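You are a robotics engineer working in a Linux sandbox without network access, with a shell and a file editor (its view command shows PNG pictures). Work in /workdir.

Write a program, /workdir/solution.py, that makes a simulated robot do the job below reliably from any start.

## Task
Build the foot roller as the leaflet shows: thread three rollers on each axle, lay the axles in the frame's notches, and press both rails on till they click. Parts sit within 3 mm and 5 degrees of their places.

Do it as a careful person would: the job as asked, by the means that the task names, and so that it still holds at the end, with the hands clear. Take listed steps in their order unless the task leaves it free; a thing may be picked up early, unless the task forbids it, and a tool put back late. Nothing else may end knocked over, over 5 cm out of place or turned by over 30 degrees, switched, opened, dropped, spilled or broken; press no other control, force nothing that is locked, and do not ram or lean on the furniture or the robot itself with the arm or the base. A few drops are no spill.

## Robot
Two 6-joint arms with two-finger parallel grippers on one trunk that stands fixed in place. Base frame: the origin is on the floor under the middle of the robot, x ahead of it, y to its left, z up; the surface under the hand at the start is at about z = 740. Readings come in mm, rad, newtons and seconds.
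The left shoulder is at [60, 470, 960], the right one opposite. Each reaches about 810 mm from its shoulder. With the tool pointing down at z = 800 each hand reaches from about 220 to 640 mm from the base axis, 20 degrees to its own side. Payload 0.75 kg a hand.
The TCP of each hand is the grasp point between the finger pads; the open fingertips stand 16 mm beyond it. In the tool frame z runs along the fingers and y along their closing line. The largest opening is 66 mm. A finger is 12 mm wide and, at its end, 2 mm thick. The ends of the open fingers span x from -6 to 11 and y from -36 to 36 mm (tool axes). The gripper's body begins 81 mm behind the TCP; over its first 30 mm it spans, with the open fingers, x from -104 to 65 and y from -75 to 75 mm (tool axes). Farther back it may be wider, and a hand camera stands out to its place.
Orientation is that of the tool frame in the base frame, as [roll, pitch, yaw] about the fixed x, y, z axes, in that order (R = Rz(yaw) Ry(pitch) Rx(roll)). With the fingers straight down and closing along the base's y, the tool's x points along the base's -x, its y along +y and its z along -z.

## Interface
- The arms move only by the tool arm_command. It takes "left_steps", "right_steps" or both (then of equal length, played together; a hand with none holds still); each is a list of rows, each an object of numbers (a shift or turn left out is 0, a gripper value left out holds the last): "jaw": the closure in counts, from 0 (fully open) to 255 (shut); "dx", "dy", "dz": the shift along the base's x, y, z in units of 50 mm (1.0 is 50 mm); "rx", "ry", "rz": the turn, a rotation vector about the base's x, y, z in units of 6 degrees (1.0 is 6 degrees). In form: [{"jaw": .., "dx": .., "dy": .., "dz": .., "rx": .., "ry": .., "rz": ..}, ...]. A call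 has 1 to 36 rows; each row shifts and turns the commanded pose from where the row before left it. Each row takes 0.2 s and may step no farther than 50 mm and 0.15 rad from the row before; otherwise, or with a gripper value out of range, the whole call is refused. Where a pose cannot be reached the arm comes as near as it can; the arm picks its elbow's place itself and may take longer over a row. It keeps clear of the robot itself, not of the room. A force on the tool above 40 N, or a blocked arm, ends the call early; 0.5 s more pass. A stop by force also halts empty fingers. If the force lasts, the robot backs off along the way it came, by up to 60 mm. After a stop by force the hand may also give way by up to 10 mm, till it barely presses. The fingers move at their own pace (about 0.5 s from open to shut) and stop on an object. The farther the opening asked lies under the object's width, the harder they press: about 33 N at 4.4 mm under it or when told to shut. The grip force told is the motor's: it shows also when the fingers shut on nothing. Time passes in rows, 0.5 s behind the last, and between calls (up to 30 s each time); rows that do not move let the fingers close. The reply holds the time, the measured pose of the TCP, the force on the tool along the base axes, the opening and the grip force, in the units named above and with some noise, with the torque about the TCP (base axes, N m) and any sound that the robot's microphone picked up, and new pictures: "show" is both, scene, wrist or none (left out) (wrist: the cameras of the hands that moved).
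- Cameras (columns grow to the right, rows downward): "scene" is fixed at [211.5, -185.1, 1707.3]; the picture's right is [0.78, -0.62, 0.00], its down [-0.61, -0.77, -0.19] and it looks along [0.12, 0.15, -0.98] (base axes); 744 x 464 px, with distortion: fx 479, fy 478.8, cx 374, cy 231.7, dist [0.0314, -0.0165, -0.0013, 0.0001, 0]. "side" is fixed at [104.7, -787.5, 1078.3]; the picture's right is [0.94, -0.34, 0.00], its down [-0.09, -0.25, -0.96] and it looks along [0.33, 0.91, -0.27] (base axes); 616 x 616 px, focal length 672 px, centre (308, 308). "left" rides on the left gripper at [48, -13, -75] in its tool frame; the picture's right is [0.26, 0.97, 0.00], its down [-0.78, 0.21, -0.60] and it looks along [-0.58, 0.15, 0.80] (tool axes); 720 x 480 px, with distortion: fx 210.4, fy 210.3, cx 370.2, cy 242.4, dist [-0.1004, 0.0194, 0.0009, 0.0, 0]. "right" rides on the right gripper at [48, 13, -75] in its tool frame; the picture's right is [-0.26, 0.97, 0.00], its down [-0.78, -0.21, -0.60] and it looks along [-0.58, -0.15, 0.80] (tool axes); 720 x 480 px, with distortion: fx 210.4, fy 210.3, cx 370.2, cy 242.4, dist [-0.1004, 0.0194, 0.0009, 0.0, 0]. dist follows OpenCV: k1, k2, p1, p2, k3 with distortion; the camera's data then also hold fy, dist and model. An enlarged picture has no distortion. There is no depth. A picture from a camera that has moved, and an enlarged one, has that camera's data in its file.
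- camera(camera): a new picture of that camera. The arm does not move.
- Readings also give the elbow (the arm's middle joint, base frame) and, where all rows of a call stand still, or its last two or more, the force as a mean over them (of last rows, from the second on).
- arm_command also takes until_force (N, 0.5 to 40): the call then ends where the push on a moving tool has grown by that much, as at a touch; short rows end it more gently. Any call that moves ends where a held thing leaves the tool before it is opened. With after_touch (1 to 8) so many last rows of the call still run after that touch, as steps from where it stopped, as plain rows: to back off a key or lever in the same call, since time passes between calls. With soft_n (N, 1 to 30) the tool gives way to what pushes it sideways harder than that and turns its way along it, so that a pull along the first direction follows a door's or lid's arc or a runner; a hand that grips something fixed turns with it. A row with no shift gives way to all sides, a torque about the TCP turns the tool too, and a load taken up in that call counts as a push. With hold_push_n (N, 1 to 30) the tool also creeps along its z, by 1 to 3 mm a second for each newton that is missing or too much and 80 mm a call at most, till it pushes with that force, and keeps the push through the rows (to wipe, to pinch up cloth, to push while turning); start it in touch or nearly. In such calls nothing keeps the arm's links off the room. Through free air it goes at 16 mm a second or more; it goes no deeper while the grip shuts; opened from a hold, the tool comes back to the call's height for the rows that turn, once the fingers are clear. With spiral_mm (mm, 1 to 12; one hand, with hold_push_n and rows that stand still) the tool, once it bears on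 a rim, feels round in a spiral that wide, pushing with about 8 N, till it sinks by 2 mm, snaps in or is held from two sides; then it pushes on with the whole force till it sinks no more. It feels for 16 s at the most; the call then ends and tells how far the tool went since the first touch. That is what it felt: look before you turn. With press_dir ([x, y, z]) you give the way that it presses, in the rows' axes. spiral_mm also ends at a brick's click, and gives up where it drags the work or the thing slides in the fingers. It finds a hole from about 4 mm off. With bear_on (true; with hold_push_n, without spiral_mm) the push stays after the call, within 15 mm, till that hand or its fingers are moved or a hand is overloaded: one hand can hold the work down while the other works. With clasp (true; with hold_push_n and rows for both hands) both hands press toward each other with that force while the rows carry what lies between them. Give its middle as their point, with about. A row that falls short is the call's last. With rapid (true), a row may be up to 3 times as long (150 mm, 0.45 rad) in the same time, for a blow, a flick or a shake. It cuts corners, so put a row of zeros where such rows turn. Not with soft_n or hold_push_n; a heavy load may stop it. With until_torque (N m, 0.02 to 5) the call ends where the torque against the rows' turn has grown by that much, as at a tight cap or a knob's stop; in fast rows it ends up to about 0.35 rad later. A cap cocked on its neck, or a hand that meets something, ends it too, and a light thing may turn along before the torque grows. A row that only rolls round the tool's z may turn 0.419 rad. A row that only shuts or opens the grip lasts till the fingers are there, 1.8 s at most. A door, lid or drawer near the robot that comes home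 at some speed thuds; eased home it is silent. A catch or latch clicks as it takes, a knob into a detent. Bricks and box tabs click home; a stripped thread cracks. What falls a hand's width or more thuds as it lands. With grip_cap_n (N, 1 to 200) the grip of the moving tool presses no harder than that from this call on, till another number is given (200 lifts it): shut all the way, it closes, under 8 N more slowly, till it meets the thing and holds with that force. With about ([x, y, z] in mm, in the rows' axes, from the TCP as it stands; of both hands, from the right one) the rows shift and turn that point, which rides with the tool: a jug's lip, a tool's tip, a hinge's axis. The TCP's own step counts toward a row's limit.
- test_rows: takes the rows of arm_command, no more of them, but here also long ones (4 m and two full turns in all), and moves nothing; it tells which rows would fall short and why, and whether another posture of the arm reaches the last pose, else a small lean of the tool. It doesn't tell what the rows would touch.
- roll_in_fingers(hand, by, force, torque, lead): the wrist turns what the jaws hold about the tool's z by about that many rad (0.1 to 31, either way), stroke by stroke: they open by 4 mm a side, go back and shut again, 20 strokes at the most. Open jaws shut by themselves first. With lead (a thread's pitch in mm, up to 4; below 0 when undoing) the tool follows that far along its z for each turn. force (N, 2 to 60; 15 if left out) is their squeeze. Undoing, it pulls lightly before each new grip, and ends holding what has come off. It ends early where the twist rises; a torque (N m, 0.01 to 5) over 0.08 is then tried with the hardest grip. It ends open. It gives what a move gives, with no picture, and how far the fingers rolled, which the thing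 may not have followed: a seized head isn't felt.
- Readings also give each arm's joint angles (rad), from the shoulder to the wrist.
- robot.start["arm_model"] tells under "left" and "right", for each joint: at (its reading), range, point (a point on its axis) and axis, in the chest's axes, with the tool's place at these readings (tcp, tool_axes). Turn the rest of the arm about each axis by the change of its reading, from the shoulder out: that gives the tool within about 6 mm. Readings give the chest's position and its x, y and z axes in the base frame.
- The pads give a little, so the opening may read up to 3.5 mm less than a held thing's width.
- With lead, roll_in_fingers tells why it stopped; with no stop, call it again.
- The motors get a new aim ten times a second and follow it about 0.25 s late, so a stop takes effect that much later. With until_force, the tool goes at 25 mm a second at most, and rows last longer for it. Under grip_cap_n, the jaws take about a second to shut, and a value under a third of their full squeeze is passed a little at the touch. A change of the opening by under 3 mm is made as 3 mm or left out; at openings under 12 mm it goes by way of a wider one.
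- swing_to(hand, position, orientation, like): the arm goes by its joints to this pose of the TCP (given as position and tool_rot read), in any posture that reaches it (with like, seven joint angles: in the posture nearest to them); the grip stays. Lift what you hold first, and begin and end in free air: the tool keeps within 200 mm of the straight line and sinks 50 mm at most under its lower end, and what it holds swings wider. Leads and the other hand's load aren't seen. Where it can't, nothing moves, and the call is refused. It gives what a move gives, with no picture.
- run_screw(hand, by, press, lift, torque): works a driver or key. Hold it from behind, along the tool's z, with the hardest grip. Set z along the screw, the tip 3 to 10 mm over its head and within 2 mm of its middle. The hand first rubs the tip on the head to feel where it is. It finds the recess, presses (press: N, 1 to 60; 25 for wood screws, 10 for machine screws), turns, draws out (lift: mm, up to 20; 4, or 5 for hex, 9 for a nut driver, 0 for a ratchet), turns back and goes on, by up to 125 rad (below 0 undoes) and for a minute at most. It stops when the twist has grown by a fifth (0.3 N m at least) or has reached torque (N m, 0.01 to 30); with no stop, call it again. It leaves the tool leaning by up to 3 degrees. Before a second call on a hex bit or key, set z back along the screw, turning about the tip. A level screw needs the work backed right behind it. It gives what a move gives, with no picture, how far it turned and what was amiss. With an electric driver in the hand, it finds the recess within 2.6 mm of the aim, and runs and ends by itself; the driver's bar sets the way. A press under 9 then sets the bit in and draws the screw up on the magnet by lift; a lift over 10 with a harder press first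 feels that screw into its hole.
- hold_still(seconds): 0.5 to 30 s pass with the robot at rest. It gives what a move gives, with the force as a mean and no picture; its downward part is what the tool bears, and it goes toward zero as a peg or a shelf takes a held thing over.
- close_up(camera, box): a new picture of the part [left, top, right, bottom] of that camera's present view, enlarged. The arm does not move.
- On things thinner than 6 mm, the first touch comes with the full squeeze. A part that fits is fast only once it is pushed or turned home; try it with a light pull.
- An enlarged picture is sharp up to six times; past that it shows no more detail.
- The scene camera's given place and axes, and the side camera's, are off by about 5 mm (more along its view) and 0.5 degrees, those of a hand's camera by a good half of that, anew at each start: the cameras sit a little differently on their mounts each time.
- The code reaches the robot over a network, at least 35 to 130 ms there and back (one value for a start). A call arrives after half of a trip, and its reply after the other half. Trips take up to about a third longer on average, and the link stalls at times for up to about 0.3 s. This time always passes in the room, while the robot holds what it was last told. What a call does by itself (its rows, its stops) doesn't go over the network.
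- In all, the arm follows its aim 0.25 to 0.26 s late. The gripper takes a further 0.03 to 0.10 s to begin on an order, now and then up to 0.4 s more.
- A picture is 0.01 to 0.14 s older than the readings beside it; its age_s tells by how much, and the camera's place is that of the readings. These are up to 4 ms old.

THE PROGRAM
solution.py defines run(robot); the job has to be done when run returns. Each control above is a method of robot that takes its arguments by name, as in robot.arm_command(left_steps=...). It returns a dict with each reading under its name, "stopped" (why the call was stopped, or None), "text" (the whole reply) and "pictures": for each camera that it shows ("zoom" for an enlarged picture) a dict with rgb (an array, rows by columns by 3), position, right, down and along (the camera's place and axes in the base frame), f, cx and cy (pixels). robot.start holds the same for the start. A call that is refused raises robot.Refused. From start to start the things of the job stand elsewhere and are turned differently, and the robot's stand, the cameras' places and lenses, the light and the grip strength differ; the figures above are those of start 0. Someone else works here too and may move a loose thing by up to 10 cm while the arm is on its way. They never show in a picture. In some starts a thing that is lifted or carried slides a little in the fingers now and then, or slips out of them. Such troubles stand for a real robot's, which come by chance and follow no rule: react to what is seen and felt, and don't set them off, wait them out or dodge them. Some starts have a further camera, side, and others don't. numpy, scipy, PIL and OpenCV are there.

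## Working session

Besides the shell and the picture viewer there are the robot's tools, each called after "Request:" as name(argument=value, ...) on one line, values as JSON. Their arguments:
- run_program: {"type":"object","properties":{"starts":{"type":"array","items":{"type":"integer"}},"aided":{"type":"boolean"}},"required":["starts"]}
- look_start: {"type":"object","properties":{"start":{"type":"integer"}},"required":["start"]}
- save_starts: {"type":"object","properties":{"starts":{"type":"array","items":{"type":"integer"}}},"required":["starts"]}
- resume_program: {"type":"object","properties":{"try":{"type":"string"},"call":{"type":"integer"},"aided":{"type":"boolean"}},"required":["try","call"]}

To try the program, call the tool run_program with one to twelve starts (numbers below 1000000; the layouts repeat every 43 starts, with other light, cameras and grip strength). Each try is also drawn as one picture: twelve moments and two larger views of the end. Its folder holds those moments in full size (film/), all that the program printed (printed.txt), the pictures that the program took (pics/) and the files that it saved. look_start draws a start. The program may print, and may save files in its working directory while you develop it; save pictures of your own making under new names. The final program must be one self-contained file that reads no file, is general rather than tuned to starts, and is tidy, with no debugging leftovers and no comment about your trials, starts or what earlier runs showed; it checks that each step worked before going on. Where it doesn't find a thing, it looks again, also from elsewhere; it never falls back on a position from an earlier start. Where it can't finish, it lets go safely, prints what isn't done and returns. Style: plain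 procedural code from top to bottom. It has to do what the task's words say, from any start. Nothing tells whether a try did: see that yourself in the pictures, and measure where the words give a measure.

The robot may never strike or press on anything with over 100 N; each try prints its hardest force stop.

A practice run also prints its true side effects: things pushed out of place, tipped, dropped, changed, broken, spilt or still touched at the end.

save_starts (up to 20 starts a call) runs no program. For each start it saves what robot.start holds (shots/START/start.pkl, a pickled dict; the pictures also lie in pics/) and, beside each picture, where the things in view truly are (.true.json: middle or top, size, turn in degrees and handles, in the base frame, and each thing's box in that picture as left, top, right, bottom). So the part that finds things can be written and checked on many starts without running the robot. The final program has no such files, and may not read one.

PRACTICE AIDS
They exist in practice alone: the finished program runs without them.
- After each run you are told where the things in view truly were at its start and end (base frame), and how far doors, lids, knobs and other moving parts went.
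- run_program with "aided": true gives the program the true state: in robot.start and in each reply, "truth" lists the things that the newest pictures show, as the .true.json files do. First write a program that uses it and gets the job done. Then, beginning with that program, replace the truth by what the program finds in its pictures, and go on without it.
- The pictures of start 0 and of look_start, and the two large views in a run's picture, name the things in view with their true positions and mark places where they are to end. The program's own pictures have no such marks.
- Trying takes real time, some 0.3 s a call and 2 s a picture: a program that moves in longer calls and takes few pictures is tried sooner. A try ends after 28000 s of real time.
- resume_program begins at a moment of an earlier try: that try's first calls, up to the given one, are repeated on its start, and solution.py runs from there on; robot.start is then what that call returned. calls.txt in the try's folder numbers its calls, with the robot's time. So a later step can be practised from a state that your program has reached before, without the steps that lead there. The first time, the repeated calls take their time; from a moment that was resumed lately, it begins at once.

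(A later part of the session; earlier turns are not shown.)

```bash
cd /workdir && cat src/d_move.py src/e_look.py src/f_plan.py
```

```text
# ---------------------------------------------------------------- moving

FRICTION = np.array([2.2, 6.5, 3, 2, 3, 2]) * 1e-3
FRICTION_BY_LOAD = 1e-3
SAG = np.array([0, 3, 3, 10, 10, 0]) * 1e-3


def listen(reply):
    W['clicks'] += any(word in str(reply.get('heard')) for word in ('snap', 'click'))
    return reply


def take_readings(reply):
    """Follows the arms. The farther one has moved, the less its last drift tells about its present one."""
    for hand in W['hands']:
        q = read_joints(reply, hand)
        change = np.abs(q - hand['q']).max()
        keep = np.exp(-change / 0.5) * (0.9 if change > 0.001 else 1)
        at = hand['at']
        W['x'][at] *= keep
        W['P'][at, :] *= keep
        W['P'][:, at] *= keep
        loosen(hand, DRIFT * np.sqrt(1 - keep ** 2))
        hand.update(q=q, gap=reply[hand['name'] + '_finger_gap'])
        hand['force'] = np.array(reply[hand['name'] + '_ft_force'])  # DEV
    set_arms()
    W['photos'].clear()
    dev_held(reply)  # DEV


def command(hand, rows, **options):
    """Plays rows, and checks that the arm was not stopped and that nothing has left the fingers."""
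    reply = listen(W['robot'].arm_command(**{hand['name'] + '_steps': rows}, **options))
    take_readings(reply)
    if reply['stopped']:
        start_afresh(hand)
    for holder in W['hands']:
        thing = holder['held']
        if thing and holder['gap'] < thing['width'] - 5:
            holder.update(held=None, load=0.0)
            lose(thing)
            set_gap(holder, thing['width'] + 10)
            raise Trouble(f"the {thing['name']} slipped out of the fingers")
    if reply['stopped']:
        raise Trouble(reply['stopped'])


def jaw(gap):
    return {'jaw': int(np.clip(round((66.1 - gap) * 255 / 66.1), 0, 255))}


def set_gap(hand, gap):
    """Opens the fingers that wide, or shuts them for a gap of 0."""
    command(hand, [jaw(gap), {}])


def give(hand, q, way):
    """How far the joints rest from their command after moving that way: by friction, and sagging under the weight."""
    torques = weight_torques(hand, q)
    return way * (FRICTION + FRICTION_BY_LOAD * np.abs(torques)) - SAG * torques


def start_afresh(hand):
    """At the start and after a stop, the commanded pose is the measured one."""
    hand.update(aim=linkage(hand, hand['q'])[0], rest=hand['q'], way=np.zeros(6), lead=-give(hand, hand['q'], 0))


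def drive(hand, path, gap=None, **options):
    """Leads the joints through these readings, making up for their give, and learns from where they come to rest."""
    rows, before, way, T = [], hand['rest'], hand['way'], hand['aim']
    for q in path:
        moving = np.abs(q - before) > 0.0006
        way, before = np.where(moving, np.sign(q - before), way), np.where(moving, q, before)
        ahead = linkage(hand, before + hand['lead'] + give(hand, q, way))[0]
        step = np.r_[(ahead - T)[:3, 3] / 50, twist(ahead @ inv(T))[3:] / 6]
        parts = int(max(np.linalg.norm(step[:3]), np.linalg.norm(step[3:]) / 1.4)) + 1
        rows += [dict(zip(('dx', 'dy', 'dz', 'rx', 'ry', 'rz'), (step / parts).tolist()))] * parts
        T = ahead
    rows.append({})
    if gap is not None:
        rows[0] = dict(rows[0], **jaw(gap))
    dev_drive(hand, path, T, way, len(rows))  # DEV
    hand['aim'] = T
    for first in range(0, len(rows), 36):
        command(hand, rows[first:first + 36], **options)
    hand.update(way=way, rest=hand['q'], lead=hand['lead'] + 0.7 * np.clip(before - hand['q'], -0.04, 0.04))
    dev_driven(hand)  # DEV


def bearing(hand, point):
    return np.degrees(np.arctan2(*(point - hand['shoulder'])[1::-1]))


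def attitude(hand, T):
    """A tool pose as the wrist's place on the plan, the tool's height, its turn, its sideways lean and its forward lean."""
    M, wrist = (T @ DOWN)[:3, :3], backed(T, hand['wrist'])[:3, 3]
    turn, lean, pitch = np.degrees([np.arctan2(-M[0, 1], M[1, 1]), np.arcsin(M[2, 1]), np.arctan2(-M[2, 0], M[2, 2])])
    ahead = bearing(hand, wrist)
    return np.r_[wrist[:2], T[2, 3], ahead + wrapped(turn - ahead), lean, pitch]


def tool_pose(hand, a):
    R = rz(a[3]) @ rx(a[4]) @ ry(a[5]) @ DOWN
    return pose(a[:3] + hand['wrist'] * R[:3, 2] * (1, 1, 0)) @ R


def move(hand, goal, speed=150, **options):
    """Takes the tool to a pose, starting and ending gently. The wrist goes straight, and a held thing stays level."""
    a, b = attitude(hand, place(hand)), attitude(hand, goal)
    length = max(np.linalg.norm((b - a)[:3]), 4 * np.linalg.norm((b - a)[3:]))
    count = int(length / (0.2 * speed) + np.sqrt(length) / 4) + 1
    shares = np.arange(1, count + 1) / count
    shares = 0.3 * shares + 0.35 * (1 - np.cos(np.pi * shares))
    drive(hand, [joints_for(hand, tool_pose(hand, a + share * (b - a))) for share in shares], **options)
    if np.linalg.norm((place(hand) - goal)[:3, 3]) > 30:
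        start_afresh(hand)
        raise Trouble(f"the {hand['name']} hand did not get where it was sent")


def settle(hand, goal, within=1.0, tries=5):
    """Corrects the tool's pose till it is near enough; its height matters less than its place on the plan."""
    for _ in range(tries):
        error = np.r_[(goal - place(hand))[:3, 3], twist(inv(place(hand)) @ goal)[3:]]
        if np.linalg.norm(error * (1, 1, 0.5, 1.2, 1.2, 1.2)) <= within:
            break
        drive(hand, [joints_for(hand, goal)])


TRAVEL_HEIGHT = TABLE + 118


def travel(hand, goal, speed=200, **options):
    """Goes to a pose above everything on the table, rising first if need be."""
    here = place(hand)
    if np.linalg.norm(attitude(hand, goal) - attitude(hand, here)) > 30:
        if here[2, 3] < TRAVEL_HEIGHT - 20:
            move(hand, raised(here, TRAVEL_HEIGHT - here[2, 3]), speed)
        if goal[2, 3] < TRAVEL_HEIGHT - 20:
            move(hand, raised(goal, TRAVEL_HEIGHT - goal[2, 3]), speed, **options)
    move(hand, goal, speed, **options)


def other(hand):
    return W['hands'][hand is W['hands'][0]]


def park(hand):
    """Takes a hand out of the other's way and out of the scene camera's view."""
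    pitch = attitude(hand, place(hand))[5] if hand['held'] else 0
    rest = tool_pose(hand, np.r_[hand['shoulder'] + (215, 60 * hand['sense'], -10), 0, 0, pitch])
    hand['watching'] = False
    if np.linalg.norm((place(hand) - rest)[:3, 3]) > 30:
        travel(hand, rest)


# ---------------------------------------------------------------- looking

def photo(camera, focus=None, radius=0):
    """A picture since the arms last moved, enlarged round a point of the room if one is given and in view."""
    name, lens, corners = camera['name'], camera['lens'], ()
    local = None if focus is None else apply(inv(place(camera)), focus)
    if local is not None and in_picture(lens, local):
        size = np.array(lens['rgb'].shape[1::-1])
        half = size * max(radius * lens['f'] / np.linalg.norm(local) / size[1], 1 / 12)
        if half[1] < 0.45 * size[1]:
            centre = np.clip(project(lens, local), half, size - half)
            corners = tuple(np.r_[centre - half, centre + half].round().astype(int).tolist())
    if (name, corners) not in W['photos']:
        reply = W['robot'].close_up(camera=name, box=list(corners)) if corners else W['robot'].camera(camera=name)
        picture = listen(reply)['pictures']['zoom' if corners else name]
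        W['photos'][name, corners] = dict(picture, features=cv2.GaussianBlur(features(picture['rgb']), (0, 0), 0.7))
    return W['photos'][name, corners]


def likeness(tally):
    """The share of outline points that lie on an edge; with few points it tends to a half."""
    shown, matched = np.reshape(tally, (-1, 2)).sum(0)
    return (matched + 3) / (shown + 6)


def look(camera, focus=None, radius=0, retries=0):
    """Updates the filter from a new picture, leaving out the bodies whose outline is not where it should be.
    A poor fit may be tried again from other starting values."""
    picture = photo(camera, focus, radius)
    bodies = [body for body in W['bodies'] if not body['lost'] and any(part['kind'] != UNKNOWN for part in body['shape'])]
    result = fit(picture, camera, bodies)
    for start in np.random.default_rng(0).normal(size=(retries, len(W['x']))):
        if likeness(result['tally']) < 0.7:
            result = max(result, fit(picture, camera, bodies, start), key=lambda option: likeness(option['tally']))
    dev_after(picture, camera, bodies, *result['tally'].T)  # DEV
    for body, tally in zip(bodies, result['tally']):
        body['tally'] = tally
    sound = [body for body in bodies if likeness(body['tally']) > 0.3]
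    if len(sound) < len(bodies):
        result = fit(picture, camera, sound)
    W['P'] = result['P']
    adopt(result['x'])


def astray(thing):
    """Whether the last picture showed something else where the thing should be."""
    return likeness([body['tally'] for body in riders(thing)]) < 0.36


def confirm(thing):
    if astray(thing):
        lose(thing)
        raise Trouble(f"the {thing['name']} is no longer where it was")


# ---------------------------------------------------------------- planning

def surface_points(shape, spacing=6):
    """Points along the edges of a shape."""
    return np.vstack([np.linspace(a, b, int(np.linalg.norm(b - a) / spacing) + 2) for part in shape for a, b in part['ends']])


PALM_POINTS = surface_points(PALM, 12)
FINGER_POINTS = {side: surface_points(FINGERS[side], 5) for side in BOTH}


def gripper_points(gap):
    return np.vstack([PALM_POINTS] + [FINGER_POINTS[side] + (0, side * gap / 2, 0) for side in BOTH])


def gripper_shapes(T, gap):
    return [(T, PALM)] + [(T @ pose((0, side * gap / 2, 0)), FINGERS[side]) for side in BOTH]


def clearance(points, shapes, enough=10):
    """About how far the points keep from the shapes, up to enough."""
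    least = enough
    for T, shape in shapes:
        local = apply(inv(T), points)
        for part in shape:
            near = local[np.linalg.norm(local - part['middle'], axis=1) < part['radius'] + enough]
            if len(near):
                least = min(least, (near @ part['planes'][:, :3].T + part['planes'][:, 3]).max(1).min())
    return least


def things(*apart):
    """The things on the table, apart from some."""
    return [body for body in W['bodies']
            if not body['lost'] and not any(rides_on(body, other) for other in (*apart, *W['hands']))]


def obstacles(*apart):
    return [(place(body), body['shape']) for body in things(*apart)] + [(np.eye(4), TRUNK)]


def room_for(points, shapes):
    return min(points[:, 2].min() - TABLE, clearance(points[points[:, 2] < TABLE + 105], shapes))


def strain(hand, T):
    """How awkward a tool pose is for the arm, which is least steady when stretched; infinite beyond its reach."""
    q = joints_for(hand, T)
    spare = np.array([hand['limits'][1, 1] - 0.025 - q[1], q[2] - hand['crank'] - 0.18, hand['limits'][2, 1] - 0.3 - q[2],
                      q[4] - 0.25, 2.0 - q[4], 2.8 - abs(q[5]), 2.0 - abs(q[3])])
    if spare.min() < 0:
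        return np.inf
    return (0.03 / (spare + 0.04)).sum() + 12 * max(0.7 - spare[1], 0) ** 2 + 0.15 * abs(q[5]) + 4 * (1 + T[2, 2])


def grips(offsets, depth, height=0.0, pitches=(0, 12, -12, 24, -24, 36, -36)):
    """Tool poses on a thing that lies along its x axis, the fingertips going depth past the given height.
    Offsets along the thing come with a cost each."""
    return [(cost, pose((offset, 0, height)) @ ry(pitch) @ rz(flip) @ DOWN @ pose((-4, 0, depth - 15.8)))
            for offset, cost in offsets for pitch in pitches for flip in (0, 180)]


def either_way(T):
    return [T, T @ rz(180)]


def cheapest(options):
    return sorted(options, key=lambda option: option['cost'])


def ways(thing, holds, spots, gap, leans=(0,), apart=(), onward=(0, 0, 0)):
    """The workable ways for either hand to hold a thing that is at one of the spots, cheapest first. It may be held
    from the side, at one of the leans. The hand must also be able to go onward by the given shift."""
    found, points, shapes = [], gripper_points(gap), obstacles(thing, *apart)
    free = [hand for hand in W['hands'] if hand['held'] in (None, thing)]
    for hand, (extra, grip), spot in itertools.product(free, holds, spots):
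        options = []
        for lean in leans:
            T = spot @ rx(lean) @ grip
            cost = strain(hand, T)
            if cost < np.inf:
                cost += extra + abs(lean) / 100 + 0.1 * strain(hand, raised(T, 80)) + 0.2 * strain(hand, pose(onward) @ T)
                room = room_for(apply(T, points), shapes)
                if cost < np.inf and room > 0.5:
                    options.append(dict(cost=cost + 3 / room, hand=hand, grip=grip, spot=spot @ rx(lean), gap=gap))
        found += cheapest(options)[:1]
    return cheapest(found)


def takes(thing, holds, gap, leans):
    """The ways to take a thing from where it lies, or else the way in which it is held already."""
    if thing['on'] in W['hands']:
        return [dict(cost=0, hand=thing['on'], grip=thing['on']['grip'])]
    return ways(thing, holds, [level(place(thing))], gap, leans)


def meeting(firsts, seconds, width, leans):
    """The best way to pass a thing from the hand that takes it to the other one, which puts it down."""
    middle = sum(hand['shoulder'] for hand in W['hands']) / 2 * (1, 1, 0) + (0, 0, TRAVEL_HEIGHT + 5)
    spots = [pose(middle + (ahead, 0, 0)) @ rz(turn) for ahead in (270, 340) for turn in range(0, 360, 20)]
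    given, taken = [np.array([[[way['cost'] + strain(way['hand'], T @ rx(sign * lean) @ way['grip']) for T in spots]
                               for lean in leans] for way in options]) for options, sign in ((firsts, 1), (seconds, -1))]
    costs, best, gap = given[:, None] + taken, dict(cost=np.inf), width + 22
    least = costs.min(3)
    for i, j, k in zip(*np.unravel_index(least.argsort(None), least.shape)):
        if least[i, j, k] + 0.5 >= best['cost']:
            break
        room = clearance(apply(rx(-leans[k]) @ seconds[j]['grip'], gripper_points(gap)),
                         gripper_shapes(rx(leans[k]) @ firsts[i]['grip'], gap), 30)
        if room > 10 and least[i, j, k] + 15 / room < best['cost']:
            T = spots[costs[i, j, k].argmin()]
            best = dict(cost=least[i, j, k] + 15 / room, take=firsts[i], put=seconds[j],
                        given=T @ rx(leans[k]), taken=T @ rx(-leans[k]))
    return best


def route(firsts, seconds, width, leans):
    """The cheapest route from one of the first ways to one of the second: by one hand, or from hand to hand."""
    routes = [dict(cost=take['cost'] + put['cost'], take=take, put=put) for take in firsts for put in seconds
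              if take['hand'] is put['hand'] and np.array_equal(take['grip'], put['grip'])]
    for giver in W['hands']:
        own = [way for way in firsts if way['hand'] is giver][:180 // len(leans)]
        others = [way for way in seconds if way['hand'] is not giver][:180 // len(leans)]
        if own and others and all(known['cost'] > own[0]['cost'] + others[0]['cost'] + 4 for known in routes):
            passed = meeting(own, others, width, leans)
            routes.append(dict(passed, cost=passed['cost'] + 1))
    return cheapest(routes + [dict(cost=np.inf)])[0]
```

```bash
cd /workdir && cat src/g_find.py src/h_act.py
```

```text
# ---------------------------------------------------------------- finding things

GROOVES, GROOVE_START, GROOVE_END = (-70, 0, 70), -120, 115
IN_GROOVE = (1.5, 0.2, 0.2, 0.01, 0.2, 0.2)
WORK_AREA = (np.array([400, 0, TABLE]), 480)
PLAN_SIZE, PLAN_HEIGHT = 440, TABLE + 22
TINT_SPREADS = np.array([(0.05, 0.05, 0.13), (0.09, 0.1, 0.12), (0.1, 0.1, 0.08), (0.25, 0.12, 0.15),
                         (0.18, 0.18, 0.15), (0.07, 0.08, 0.1), (0.05, 0.06, 0.16), (0.01, 0.01, 0.01)])
LOOKOUTS = ((60, 220, 0, 0, -10), (60, 150, 50, 0, 0), (90, 150, -50, 15, -15), (80, 130, 0, -20, -10))


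def corners_of(body):
    """The parts of a body and its riders as (kind, corners in the body's axes), the highest last."""
    parts = [(part['kind'], apply(between(body, rider), part['ends'].reshape(-1, 3)))
             for rider in riders(body) for part in rider['shape']]
    return sorted(parts, key=lambda part: part[1][:, 2].max())


def draw(canvas, pixels, value):
    cv2.fillConvexPoly(canvas, cv2.convexHull((16 * pixels).astype(np.int32)), value, shift=4)


def along_ray(eye, points, height):
    """Where the lines of sight to the points pass a height."""
    return eye + (points - eye) * (height - eye[2]) / (points[..., 2:] - eye[2])


def plan_view(picture, camera, centre, reach):
    """The picture laid out on a level square, with the mat, the greenest large thing, as its colour standard.
    Gives how well each place has each colour, which places known things explain, and the brightness."""
    C, ticks = place(camera), np.linspace(-reach, reach, PLAN_SIZE)
    local = apply(inv(C), np.dstack([*np.meshgrid(centre[0] + ticks, centre[1] + ticks), np.full((PLAN_SIZE,) * 2, PLAN_HEIGHT)]))
    shown = in_picture(picture, local)
    plan = cv2.remap(picture['features'], np.where(shown[..., None], project(picture, local), 0).astype(np.float32), None, cv2.INTER_LINEAR)
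    green = cv2.blur(-plan[..., 0] - plan[..., 1], (7, 7))
    low, high = np.percentile(green[shown], (78, 90))
    plan += TINTS[0] - np.median(plan[shown & (green >= low) & (green <= high)], 0)
    odds = np.exp(-0.5 * (((plan[:, :, None] - TINTS) / TINT_SPREADS) ** 2).sum(-1))
    shares = (odds / (odds.max(-1, keepdims=True) + 0.03) * shown[..., None]).transpose(2, 0, 1).astype(np.float32)
    explained = np.zeros((len(KINDS), PLAN_SIZE, PLAN_SIZE), np.uint8)
    for body in things():
        for part in body['shape']:
            points = along_ray(C[:3, 3], apply(place(body), part['ends'].reshape(-1, 3)), PLAN_HEIGHT)
            draw(explained[part['kind']], (points[:, :2] - centre[:2] + reach) / (ticks[1] - ticks[0]), 1 + (body is not W['rack']))
    return shares, explained, plan[..., 2]


def ribs(brightness, turn, pitch):
    """How strongly each place is striped across a direction."""
    smooth = cv2.GaussianBlur(brightness, (0, 0), 0.8 / pitch)
    down, right = np.gradient(smooth, pitch)
    slope = right * np.cos(np.radians(turn)) + down * np.sin(np.radians(turn))
    rising, falling = (cv2.GaussianBlur(np.clip(sign * slope / 0.008, 0, 1), (0, 0), 3 / pitch) for sign in BOTH)
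    return np.clip(np.minimum(rising, falling) / 0.25, 0, 1).astype(np.float32)


def sightings(thing, picture, camera, centre, reach):
    """Where the plan view looks most like the thing seen from above, as (score, point, turn), the best first."""
    shares, explained, brightness = plan_view(picture, camera, centre, reach)
    parts, pitch, found = corners_of(thing), 2 * reach / (PLAN_SIZE - 1), []
    corners = np.vstack([points for _, points in parts])
    margin = 3 + 0.3 * np.ptp(corners[:, 2])
    half = int((np.linalg.norm(corners[:, :2], axis=1).max() + margin + 8) / pitch)
    for turn in range(-90, 90, 4 if half * pitch > 70 else 10):
        drawing = np.zeros((2 * half + 1,) * 2, np.uint8)
        for kind, points in parts:
            draw(drawing, apply(rz(turn), points)[:, :2] / pitch + half, kind)
        outside = cv2.distanceTransform(np.uint8(drawing == 0), cv2.DIST_L2, 3) * pitch
        ring, score = (outside > margin) & (outside < margin + 7), 0
        for kind in np.unique(drawing)[1:]:
            evidence = shares[kind] * (explained[kind] == 0)
            if KINDS[kind] == 'wood' and thing['name'] in ('ribbed', 'axle'):
                evidence = np.maximum(0.8 * evidence, shares[kind] * (explained[kind] < 2) * ribs(brightness, turn, pitch))
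            inside = drawing == kind
            kernel = (inside - ring * inside.sum() / ring.sum()) / np.count_nonzero(drawing)
            score += cv2.filter2D(evidence, -1, kernel.astype(np.float32), borderType=cv2.BORDER_CONSTANT)
        _, best, _, pixel = cv2.minMaxLoc(score)
        found.append((best, np.r_[centre[:2] - reach + pitch * np.array(pixel), PLAN_HEIGHT], turn))
    distinct = []
    for option in sorted(found, key=lambda option: -option[0]):
        if all(np.linalg.norm(option[1] - point) > 20 or abs(wrapped(option[2] - turn, 180)) > 25 for _, point, turn in distinct):
            distinct.append(option)
    return [option for option in distinct[:4] if option[0] > max(0.3, 0.75 * distinct[0][0])]


def come_to_rest(thing, eye, point, turn):
    """Puts a thing that was seen at a point on what is under it there, or into a groove of the rack."""
    corners = np.vstack([points for _, points in corners_of(thing)])
    (_, _, low), (length, _, high) = corners.min(0), corners.max(0)
    lift, middle, axis = max(-low, 0), (low + high) / 2, np.linspace((-length, 0, 0), (length, 0, 0), 17)
    if lift > 10:
        T = inv(place(W['rack'])) @ pose(along_ray(eye, point, TABLE + ROLLER_HEIGHT)) @ rz(turn)
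        for y in GROOVES:
            if np.abs(apply(T, axis)[:, 1] - y).max() < 12 and GROOVE_START < T[0, 3] < GROOVE_END:
                return put(thing, pose((T[0, 3], y, ROLLER_HEIGHT)), (2.5,) + IN_GROOVE[1:], W['rack'])
    line = apply(pose(along_ray(eye, point, TABLE + lift + middle)) @ rz(turn), axis) * (1, 1, 0) + (0, 0, TABLE)
    below = [] if thing['name'] in ('rack', 'stand', 'frame') else obstacles()[:-1]
    tops = 10000 * (1 - np.minimum(first_hits(line[8] + (0, 0, 10000), line, below)[0], 1))
    doubt, height = tops.max(), TABLE + lift + (np.median(tops) + tops.max()) / 2
    T = pose((*along_ray(eye, point, height + middle)[:2], height)) @ rz(turn)
    put(thing, T, (6, 6, 0.3 + 0.3 * doubt, 0.05, 0.1 + 0.12 * doubt, 200 / length))


def search(thing, camera, centre, reach):
    """Looks for a lost thing in one picture: first by its colours, then by its outline."""
    picture, group, options = photo(camera, centre, reach), riders(thing), []
    eye = place(camera)[:3, 3]
    for score, point, turn in sightings(thing, picture, camera, centre, reach):
        come_to_rest(thing, eye, point, turn)
        for body in group:
            body['lost'] = False
        result = fit(picture, camera, group + things(thing))
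        options.append(dict(result, score=score, match=likeness(result['tally'][:len(group)]), T=thing['T'], on=thing['on']))
        for body in group:
            body['lost'] = True
    dev_search(thing, camera, reach, options)  # DEV
    best = max(options, key=lambda option: option['score'] + option['match'], default=None)
    if best is None or best['match'] < 0.4 or best['score'] + best['match'] < 0.95:
        return False
    thing.update(T=best['T'], on=best['on'])
    W['P'] = best['P']
    adopt(best['x'])
    for body, tally in zip(group, best['tally']):
        body.update(lost=False, tally=tally)
    return True


def look_over(hand, point, lookout):
    """Brings a hand's camera over a point of the table."""
    back, height, turn, lean, pitch = lookout
    line = pose((*point[:2], TABLE + height)) @ rz(bearing(hand, point))
    options = [line @ pose((-back - more, 0, 0)) @ ry(pitch) @ rx(lean) @ rz(turn) @ DOWN for more in range(-90, 400, 15)]
    park(other(hand))
    travel(hand, options[int(np.argmin([strain(hand, T) + abs(number - 6) / 4 for number, T in enumerate(options)]))], gap=66)


def find(thing):
    """Looks for a lost thing near its last place and all over the table, from above and then from the hands."""
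    last = place(thing)[:3, 3]
    areas = [(last, 165)] * (thing['name'] in ('axle', *ROLLERS)) + [WORK_AREA]
    if any(search(thing, W['scene'], *area) for area in areas):
        return True
    for hand in sorted(W['hands'], key=lambda hand: np.linalg.norm(hand['shoulder'] - last)):
        for point in (last, hand['shoulder'] * (1, 0.4, 1) + (300, 0, 0)) * (hand['held'] is None):
            look_over(hand, point, LOOKOUTS[0])
            found = search(thing, hand['camera'], point, 260) or any(search(thing, W['scene'], *area) for area in areas)
            if found:
                park(hand)
                return True
        park(hand)
    return False


def find_lost():
    """Finds all that has been lost from sight. An axle that cannot be found with its rollers has shed them."""
    for thing in W['bodies']:
        if thing['lost'] and not (thing['on'] and thing['on']['lost']) and not find(thing):
            if thing.get('row'):
                for roller in riders(thing):
                    lose(roller)
                thing.update(BARE_AXLE)
            raise Trouble(f"the {thing['name']} cannot be found")


def add_lost(name, shape, near, **more):
    body = add_body(name, shape, pose(near), np.ones(6), tally=np.zeros(2), **more)
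    body['lost'] = True
    return body


def survey():
    """Finds the rack, the frame, the stand and the rails, and then the rollers and axles on their holders."""
    if 'rack' not in W:
        middle = WORK_AREA[0]
        W.update(rack=add_lost('rack', RACK, middle), frame=add_lost('frame', FRAME, middle, width=16, load=0),
                 stand=add_lost('stand', STAND, middle), rails=[add_lost('rail', RAIL, middle, width=16, load=0.03) for _ in BOTH])
    find_lost()
    if 'rollers' not in W:
        W['rollers'] = [add_lost(kind, ROLLERS[kind], place(W['rack'])[:3, 3], width=ROLLER_WIDTH, load=0.03)
                        for kind in sorted(sum(ROWS, ()), key=lambda kind: kind == 'ribbed')]
        W['axles'] = [add_lost('axle', AXLE, place(W['stand'])[:3, 3], **BARE_AXLE) for _ in ROWS]
        find_lost()


def calibrate():
    """Each hand looks at the parts from several sides, which shows the errors of its joints and camera."""
    for hand in W['hands']:
        holder = min((W['rack'], W['stand']), key=lambda body: np.linalg.norm(place(body)[:3, 3] - hand['shoulder']))
        point = (0.65 * place(holder) + 0.35 * place(W['frame']))[:3, 3]
        for lookout in LOOKOUTS * (not hand.get('calibrated')):
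            look_over(hand, point, lookout)
            look(hand['camera'], retries=12)
        hand['calibrated'] = True
        dev_errors(hand)  # DEV
        park(hand)


# ---------------------------------------------------------------- basic actions

TRAVEL_HEIGHT = TABLE + 115


def other(hand):
    return W['hands'][hand is W['hands'][0]]


def set_gap(hand, gap):
    """Opens the fingers that wide, or shuts them for a gap of 0."""
    return take_readings(W['robot'].arm_command(**{hand['name'] + '_steps': [{'jaw': jaw_count(gap)}, {}]}))


def travel(hand, goal, speed=200, **options):
    """Goes to a pose above everything on the table, rising first if need be."""
    here = place(hand)
    height = TRAVEL_HEIGHT if np.linalg.norm((goal - here)[:2, 3]) > 30 else 0
    if here[2, 3] < height - 25:
        move(hand, raised(here, height - here[2, 3]), speed, still=0)
    if goal[2, 3] < height - 25:
        move(hand, raised(goal, height - goal[2, 3]), speed, still=0, **options)
    move(hand, goal, speed, **options)


def park(hand):
    """Takes a hand out of the other's way and out of the scene camera's view."""
    rest = pose(hand['shoulder'] + (215, 60 * hand['sense'], -10)) @ DOWN
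    hand['watching'] = False
    if np.linalg.norm((place(hand) - rest)[:3, 3]) > 30:
        travel(hand, rest)


def take_post(hand, T):
    """Brings the free hand's camera to where it sees a thing with this pose from the side."""
    busy, point, options = other(hand), T[:3, 3], []
    blockers = (gripper_shapes(place(busy), 60) + gripper_shapes(raised(place(busy), -55), 60)
                + [(np.eye(4), arm_links(busy))])
    for side, height, distance in itertools.product(range(-75, 76, 25), (22, 32, 45), (220, 290, 370, 460)):
        sight = rz(bearing(hand, point) + side) @ ry(height)
        post = pose(point) @ sight @ pose((-distance, 0, 0)) @ ry(20) @ TOOL @ pose(-hand['camera']['T'][:3, 3])
        cost = strain(hand, post) + distance / 200 + height / 40 + 3 * (sight[:3, 0] @ T[:3, 0]) ** 2
        options.append(dict(cost=cost, post=post))
    for option in cheapest(options):
        points = apply(option['post'], gripper_points(66))
        if option['cost'] < np.inf and points[:, 2].min() > TABLE + 75 and clearance(points, blockers, 50) >= 50:
            log('  post', attitude(hand, option['post']), '%.1f' % option['cost'])  # DEV
            travel(hand, option['post'], gap=66)
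            hand['watching'] = True
            return


def in_hand(hand, T):
    """The tool pose that gives the held thing this pose."""
    return T @ inv(between(hand, hand['held']))


def look_at_held(hand, slide=2):
    """Finds the held thing anew, as it may have slid between the pads."""
    thing = hand['held']
    loosen(thing, (slide, 0, slide, 0, slide, 0))
    if other(hand)['watching']:
        look(other(hand)['camera'], place(thing)[:3, 3], 90)
    look(hand['camera'])
    look(W['scene'], place(thing)[:3, 3], 130)


def grasp(hand, thing, goal, grip):
    """Goes in from a little way back, looking on the way, and shuts the fingers. goal() gives the tool's pose."""
    look(hand['camera'])
    move(hand, backed(goal(), 24), 100)
    settle(hand, backed(goal(), 24), 1.5)
    look(hand['camera'])
    move(hand, goal(), 60)
    settle(hand, goal(), 1.0)
    miss = (inv(place(hand) @ inv(grip)) @ place(thing))[:3, 3]
    set_gap(hand, 0)
    log('  grasp', hand['name'], thing['name'], 'miss', miss, 'gap', hand['gap'])  # DEV
    if abs(hand['gap'] + 1.2 - thing['width']) > 3.5:
        raise Trouble(f"the {thing['name']} did not come between the fingers")
    put(thing, inv(grip) @ pose(miss * (1, 0, 1)), (1.5, 0.4, 1.5, 0.05, 1.5, 0.7), hand)
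    hand.update(held=thing, load=thing['load'])


def let_go(hand, gap, distance=50):
    """Opens the fingers and draws the hand back."""
    set_gap(hand, gap)
    hand.update(held=None, load=0.0)
    move(hand, backed(place(hand), distance), 100)


def pick(thing, way):
    hand, grip = way['hand'], way['grip']
    side = inv(level(place(thing))) @ way['spot']
    park(other(hand))
    travel(hand, backed(way['spot'] @ grip, 60), gap=way['gap'])
    loosen(thing, (1, 0.3, 0.1, 0, 0, 0.3))
    grasp(hand, thing, lambda: level(place(thing)) @ side @ grip, grip)
    move(hand, raised(place(hand), 55), 80)


def hand_over(thing, plan):
    """Passes the held thing on in the air. Its poses for the two hands differ only by a roll."""
    giver, taker, grip = plan['take']['hand'], plan['put']['hand'], plan['put']['grip']
    roll, gap = inv(plan['given']) @ plan['taken'], thing['width'] + 22
    travel(giver, in_hand(giver, plan['given']), 120)
    look_at_held(giver)
    settle(giver, in_hand(giver, plan['given']), 3)
    dev_truth(thing)  # DEV
    travel(taker, backed(place(thing) @ roll @ grip, 140), gap=gap)
    move(taker, backed(place(thing) @ roll @ grip, 70))
    loosen(thing, (1, 0, 1, 0, 1, 0))
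    grasp(taker, thing, lambda: place(thing) @ roll @ grip, grip)
    let_go(giver, gap, 70)
    look(giver['camera'])
    dev_truth(thing)  # DEV
    move(giver, backed(place(giver), 60), still=0)
    park(giver)


def fetch(thing, plan):
    """Gets a thing into the hand that is to put it down."""
    if plan['cost'] == np.inf:
        raise Trouble(f"the {thing['name']} cannot be brought to its place")
    dev_plan(thing, plan)  # DEV
    pick(thing, plan['take'])
    if 'given' in plan:
        hand_over(thing, plan)
    return plan['put']['hand']


def lower(hand, goal, heights, watched=True):
    """Brings the held thing over goal(), its pose to be, and down by stages, looking and correcting at each."""
    travel(hand, in_hand(hand, raised(goal(), 55)), 150)
    if watched:
        take_post(other(hand), goal())
    look_at_held(hand)
    for height in heights:
        move(hand, in_hand(hand, raised(goal(), height)), 80)
        settle(hand, in_hand(hand, raised(goal(), height)), 1.5)
        look_at_held(hand, 0.7)
        settle(hand, in_hand(hand, raised(goal(), height)), 0.8)
        log('  over', height, twist(inv(raised(goal(), height)) @ place(hand['held'])))  # DEV
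        dev_truth(hand['held'])  # DEV
```

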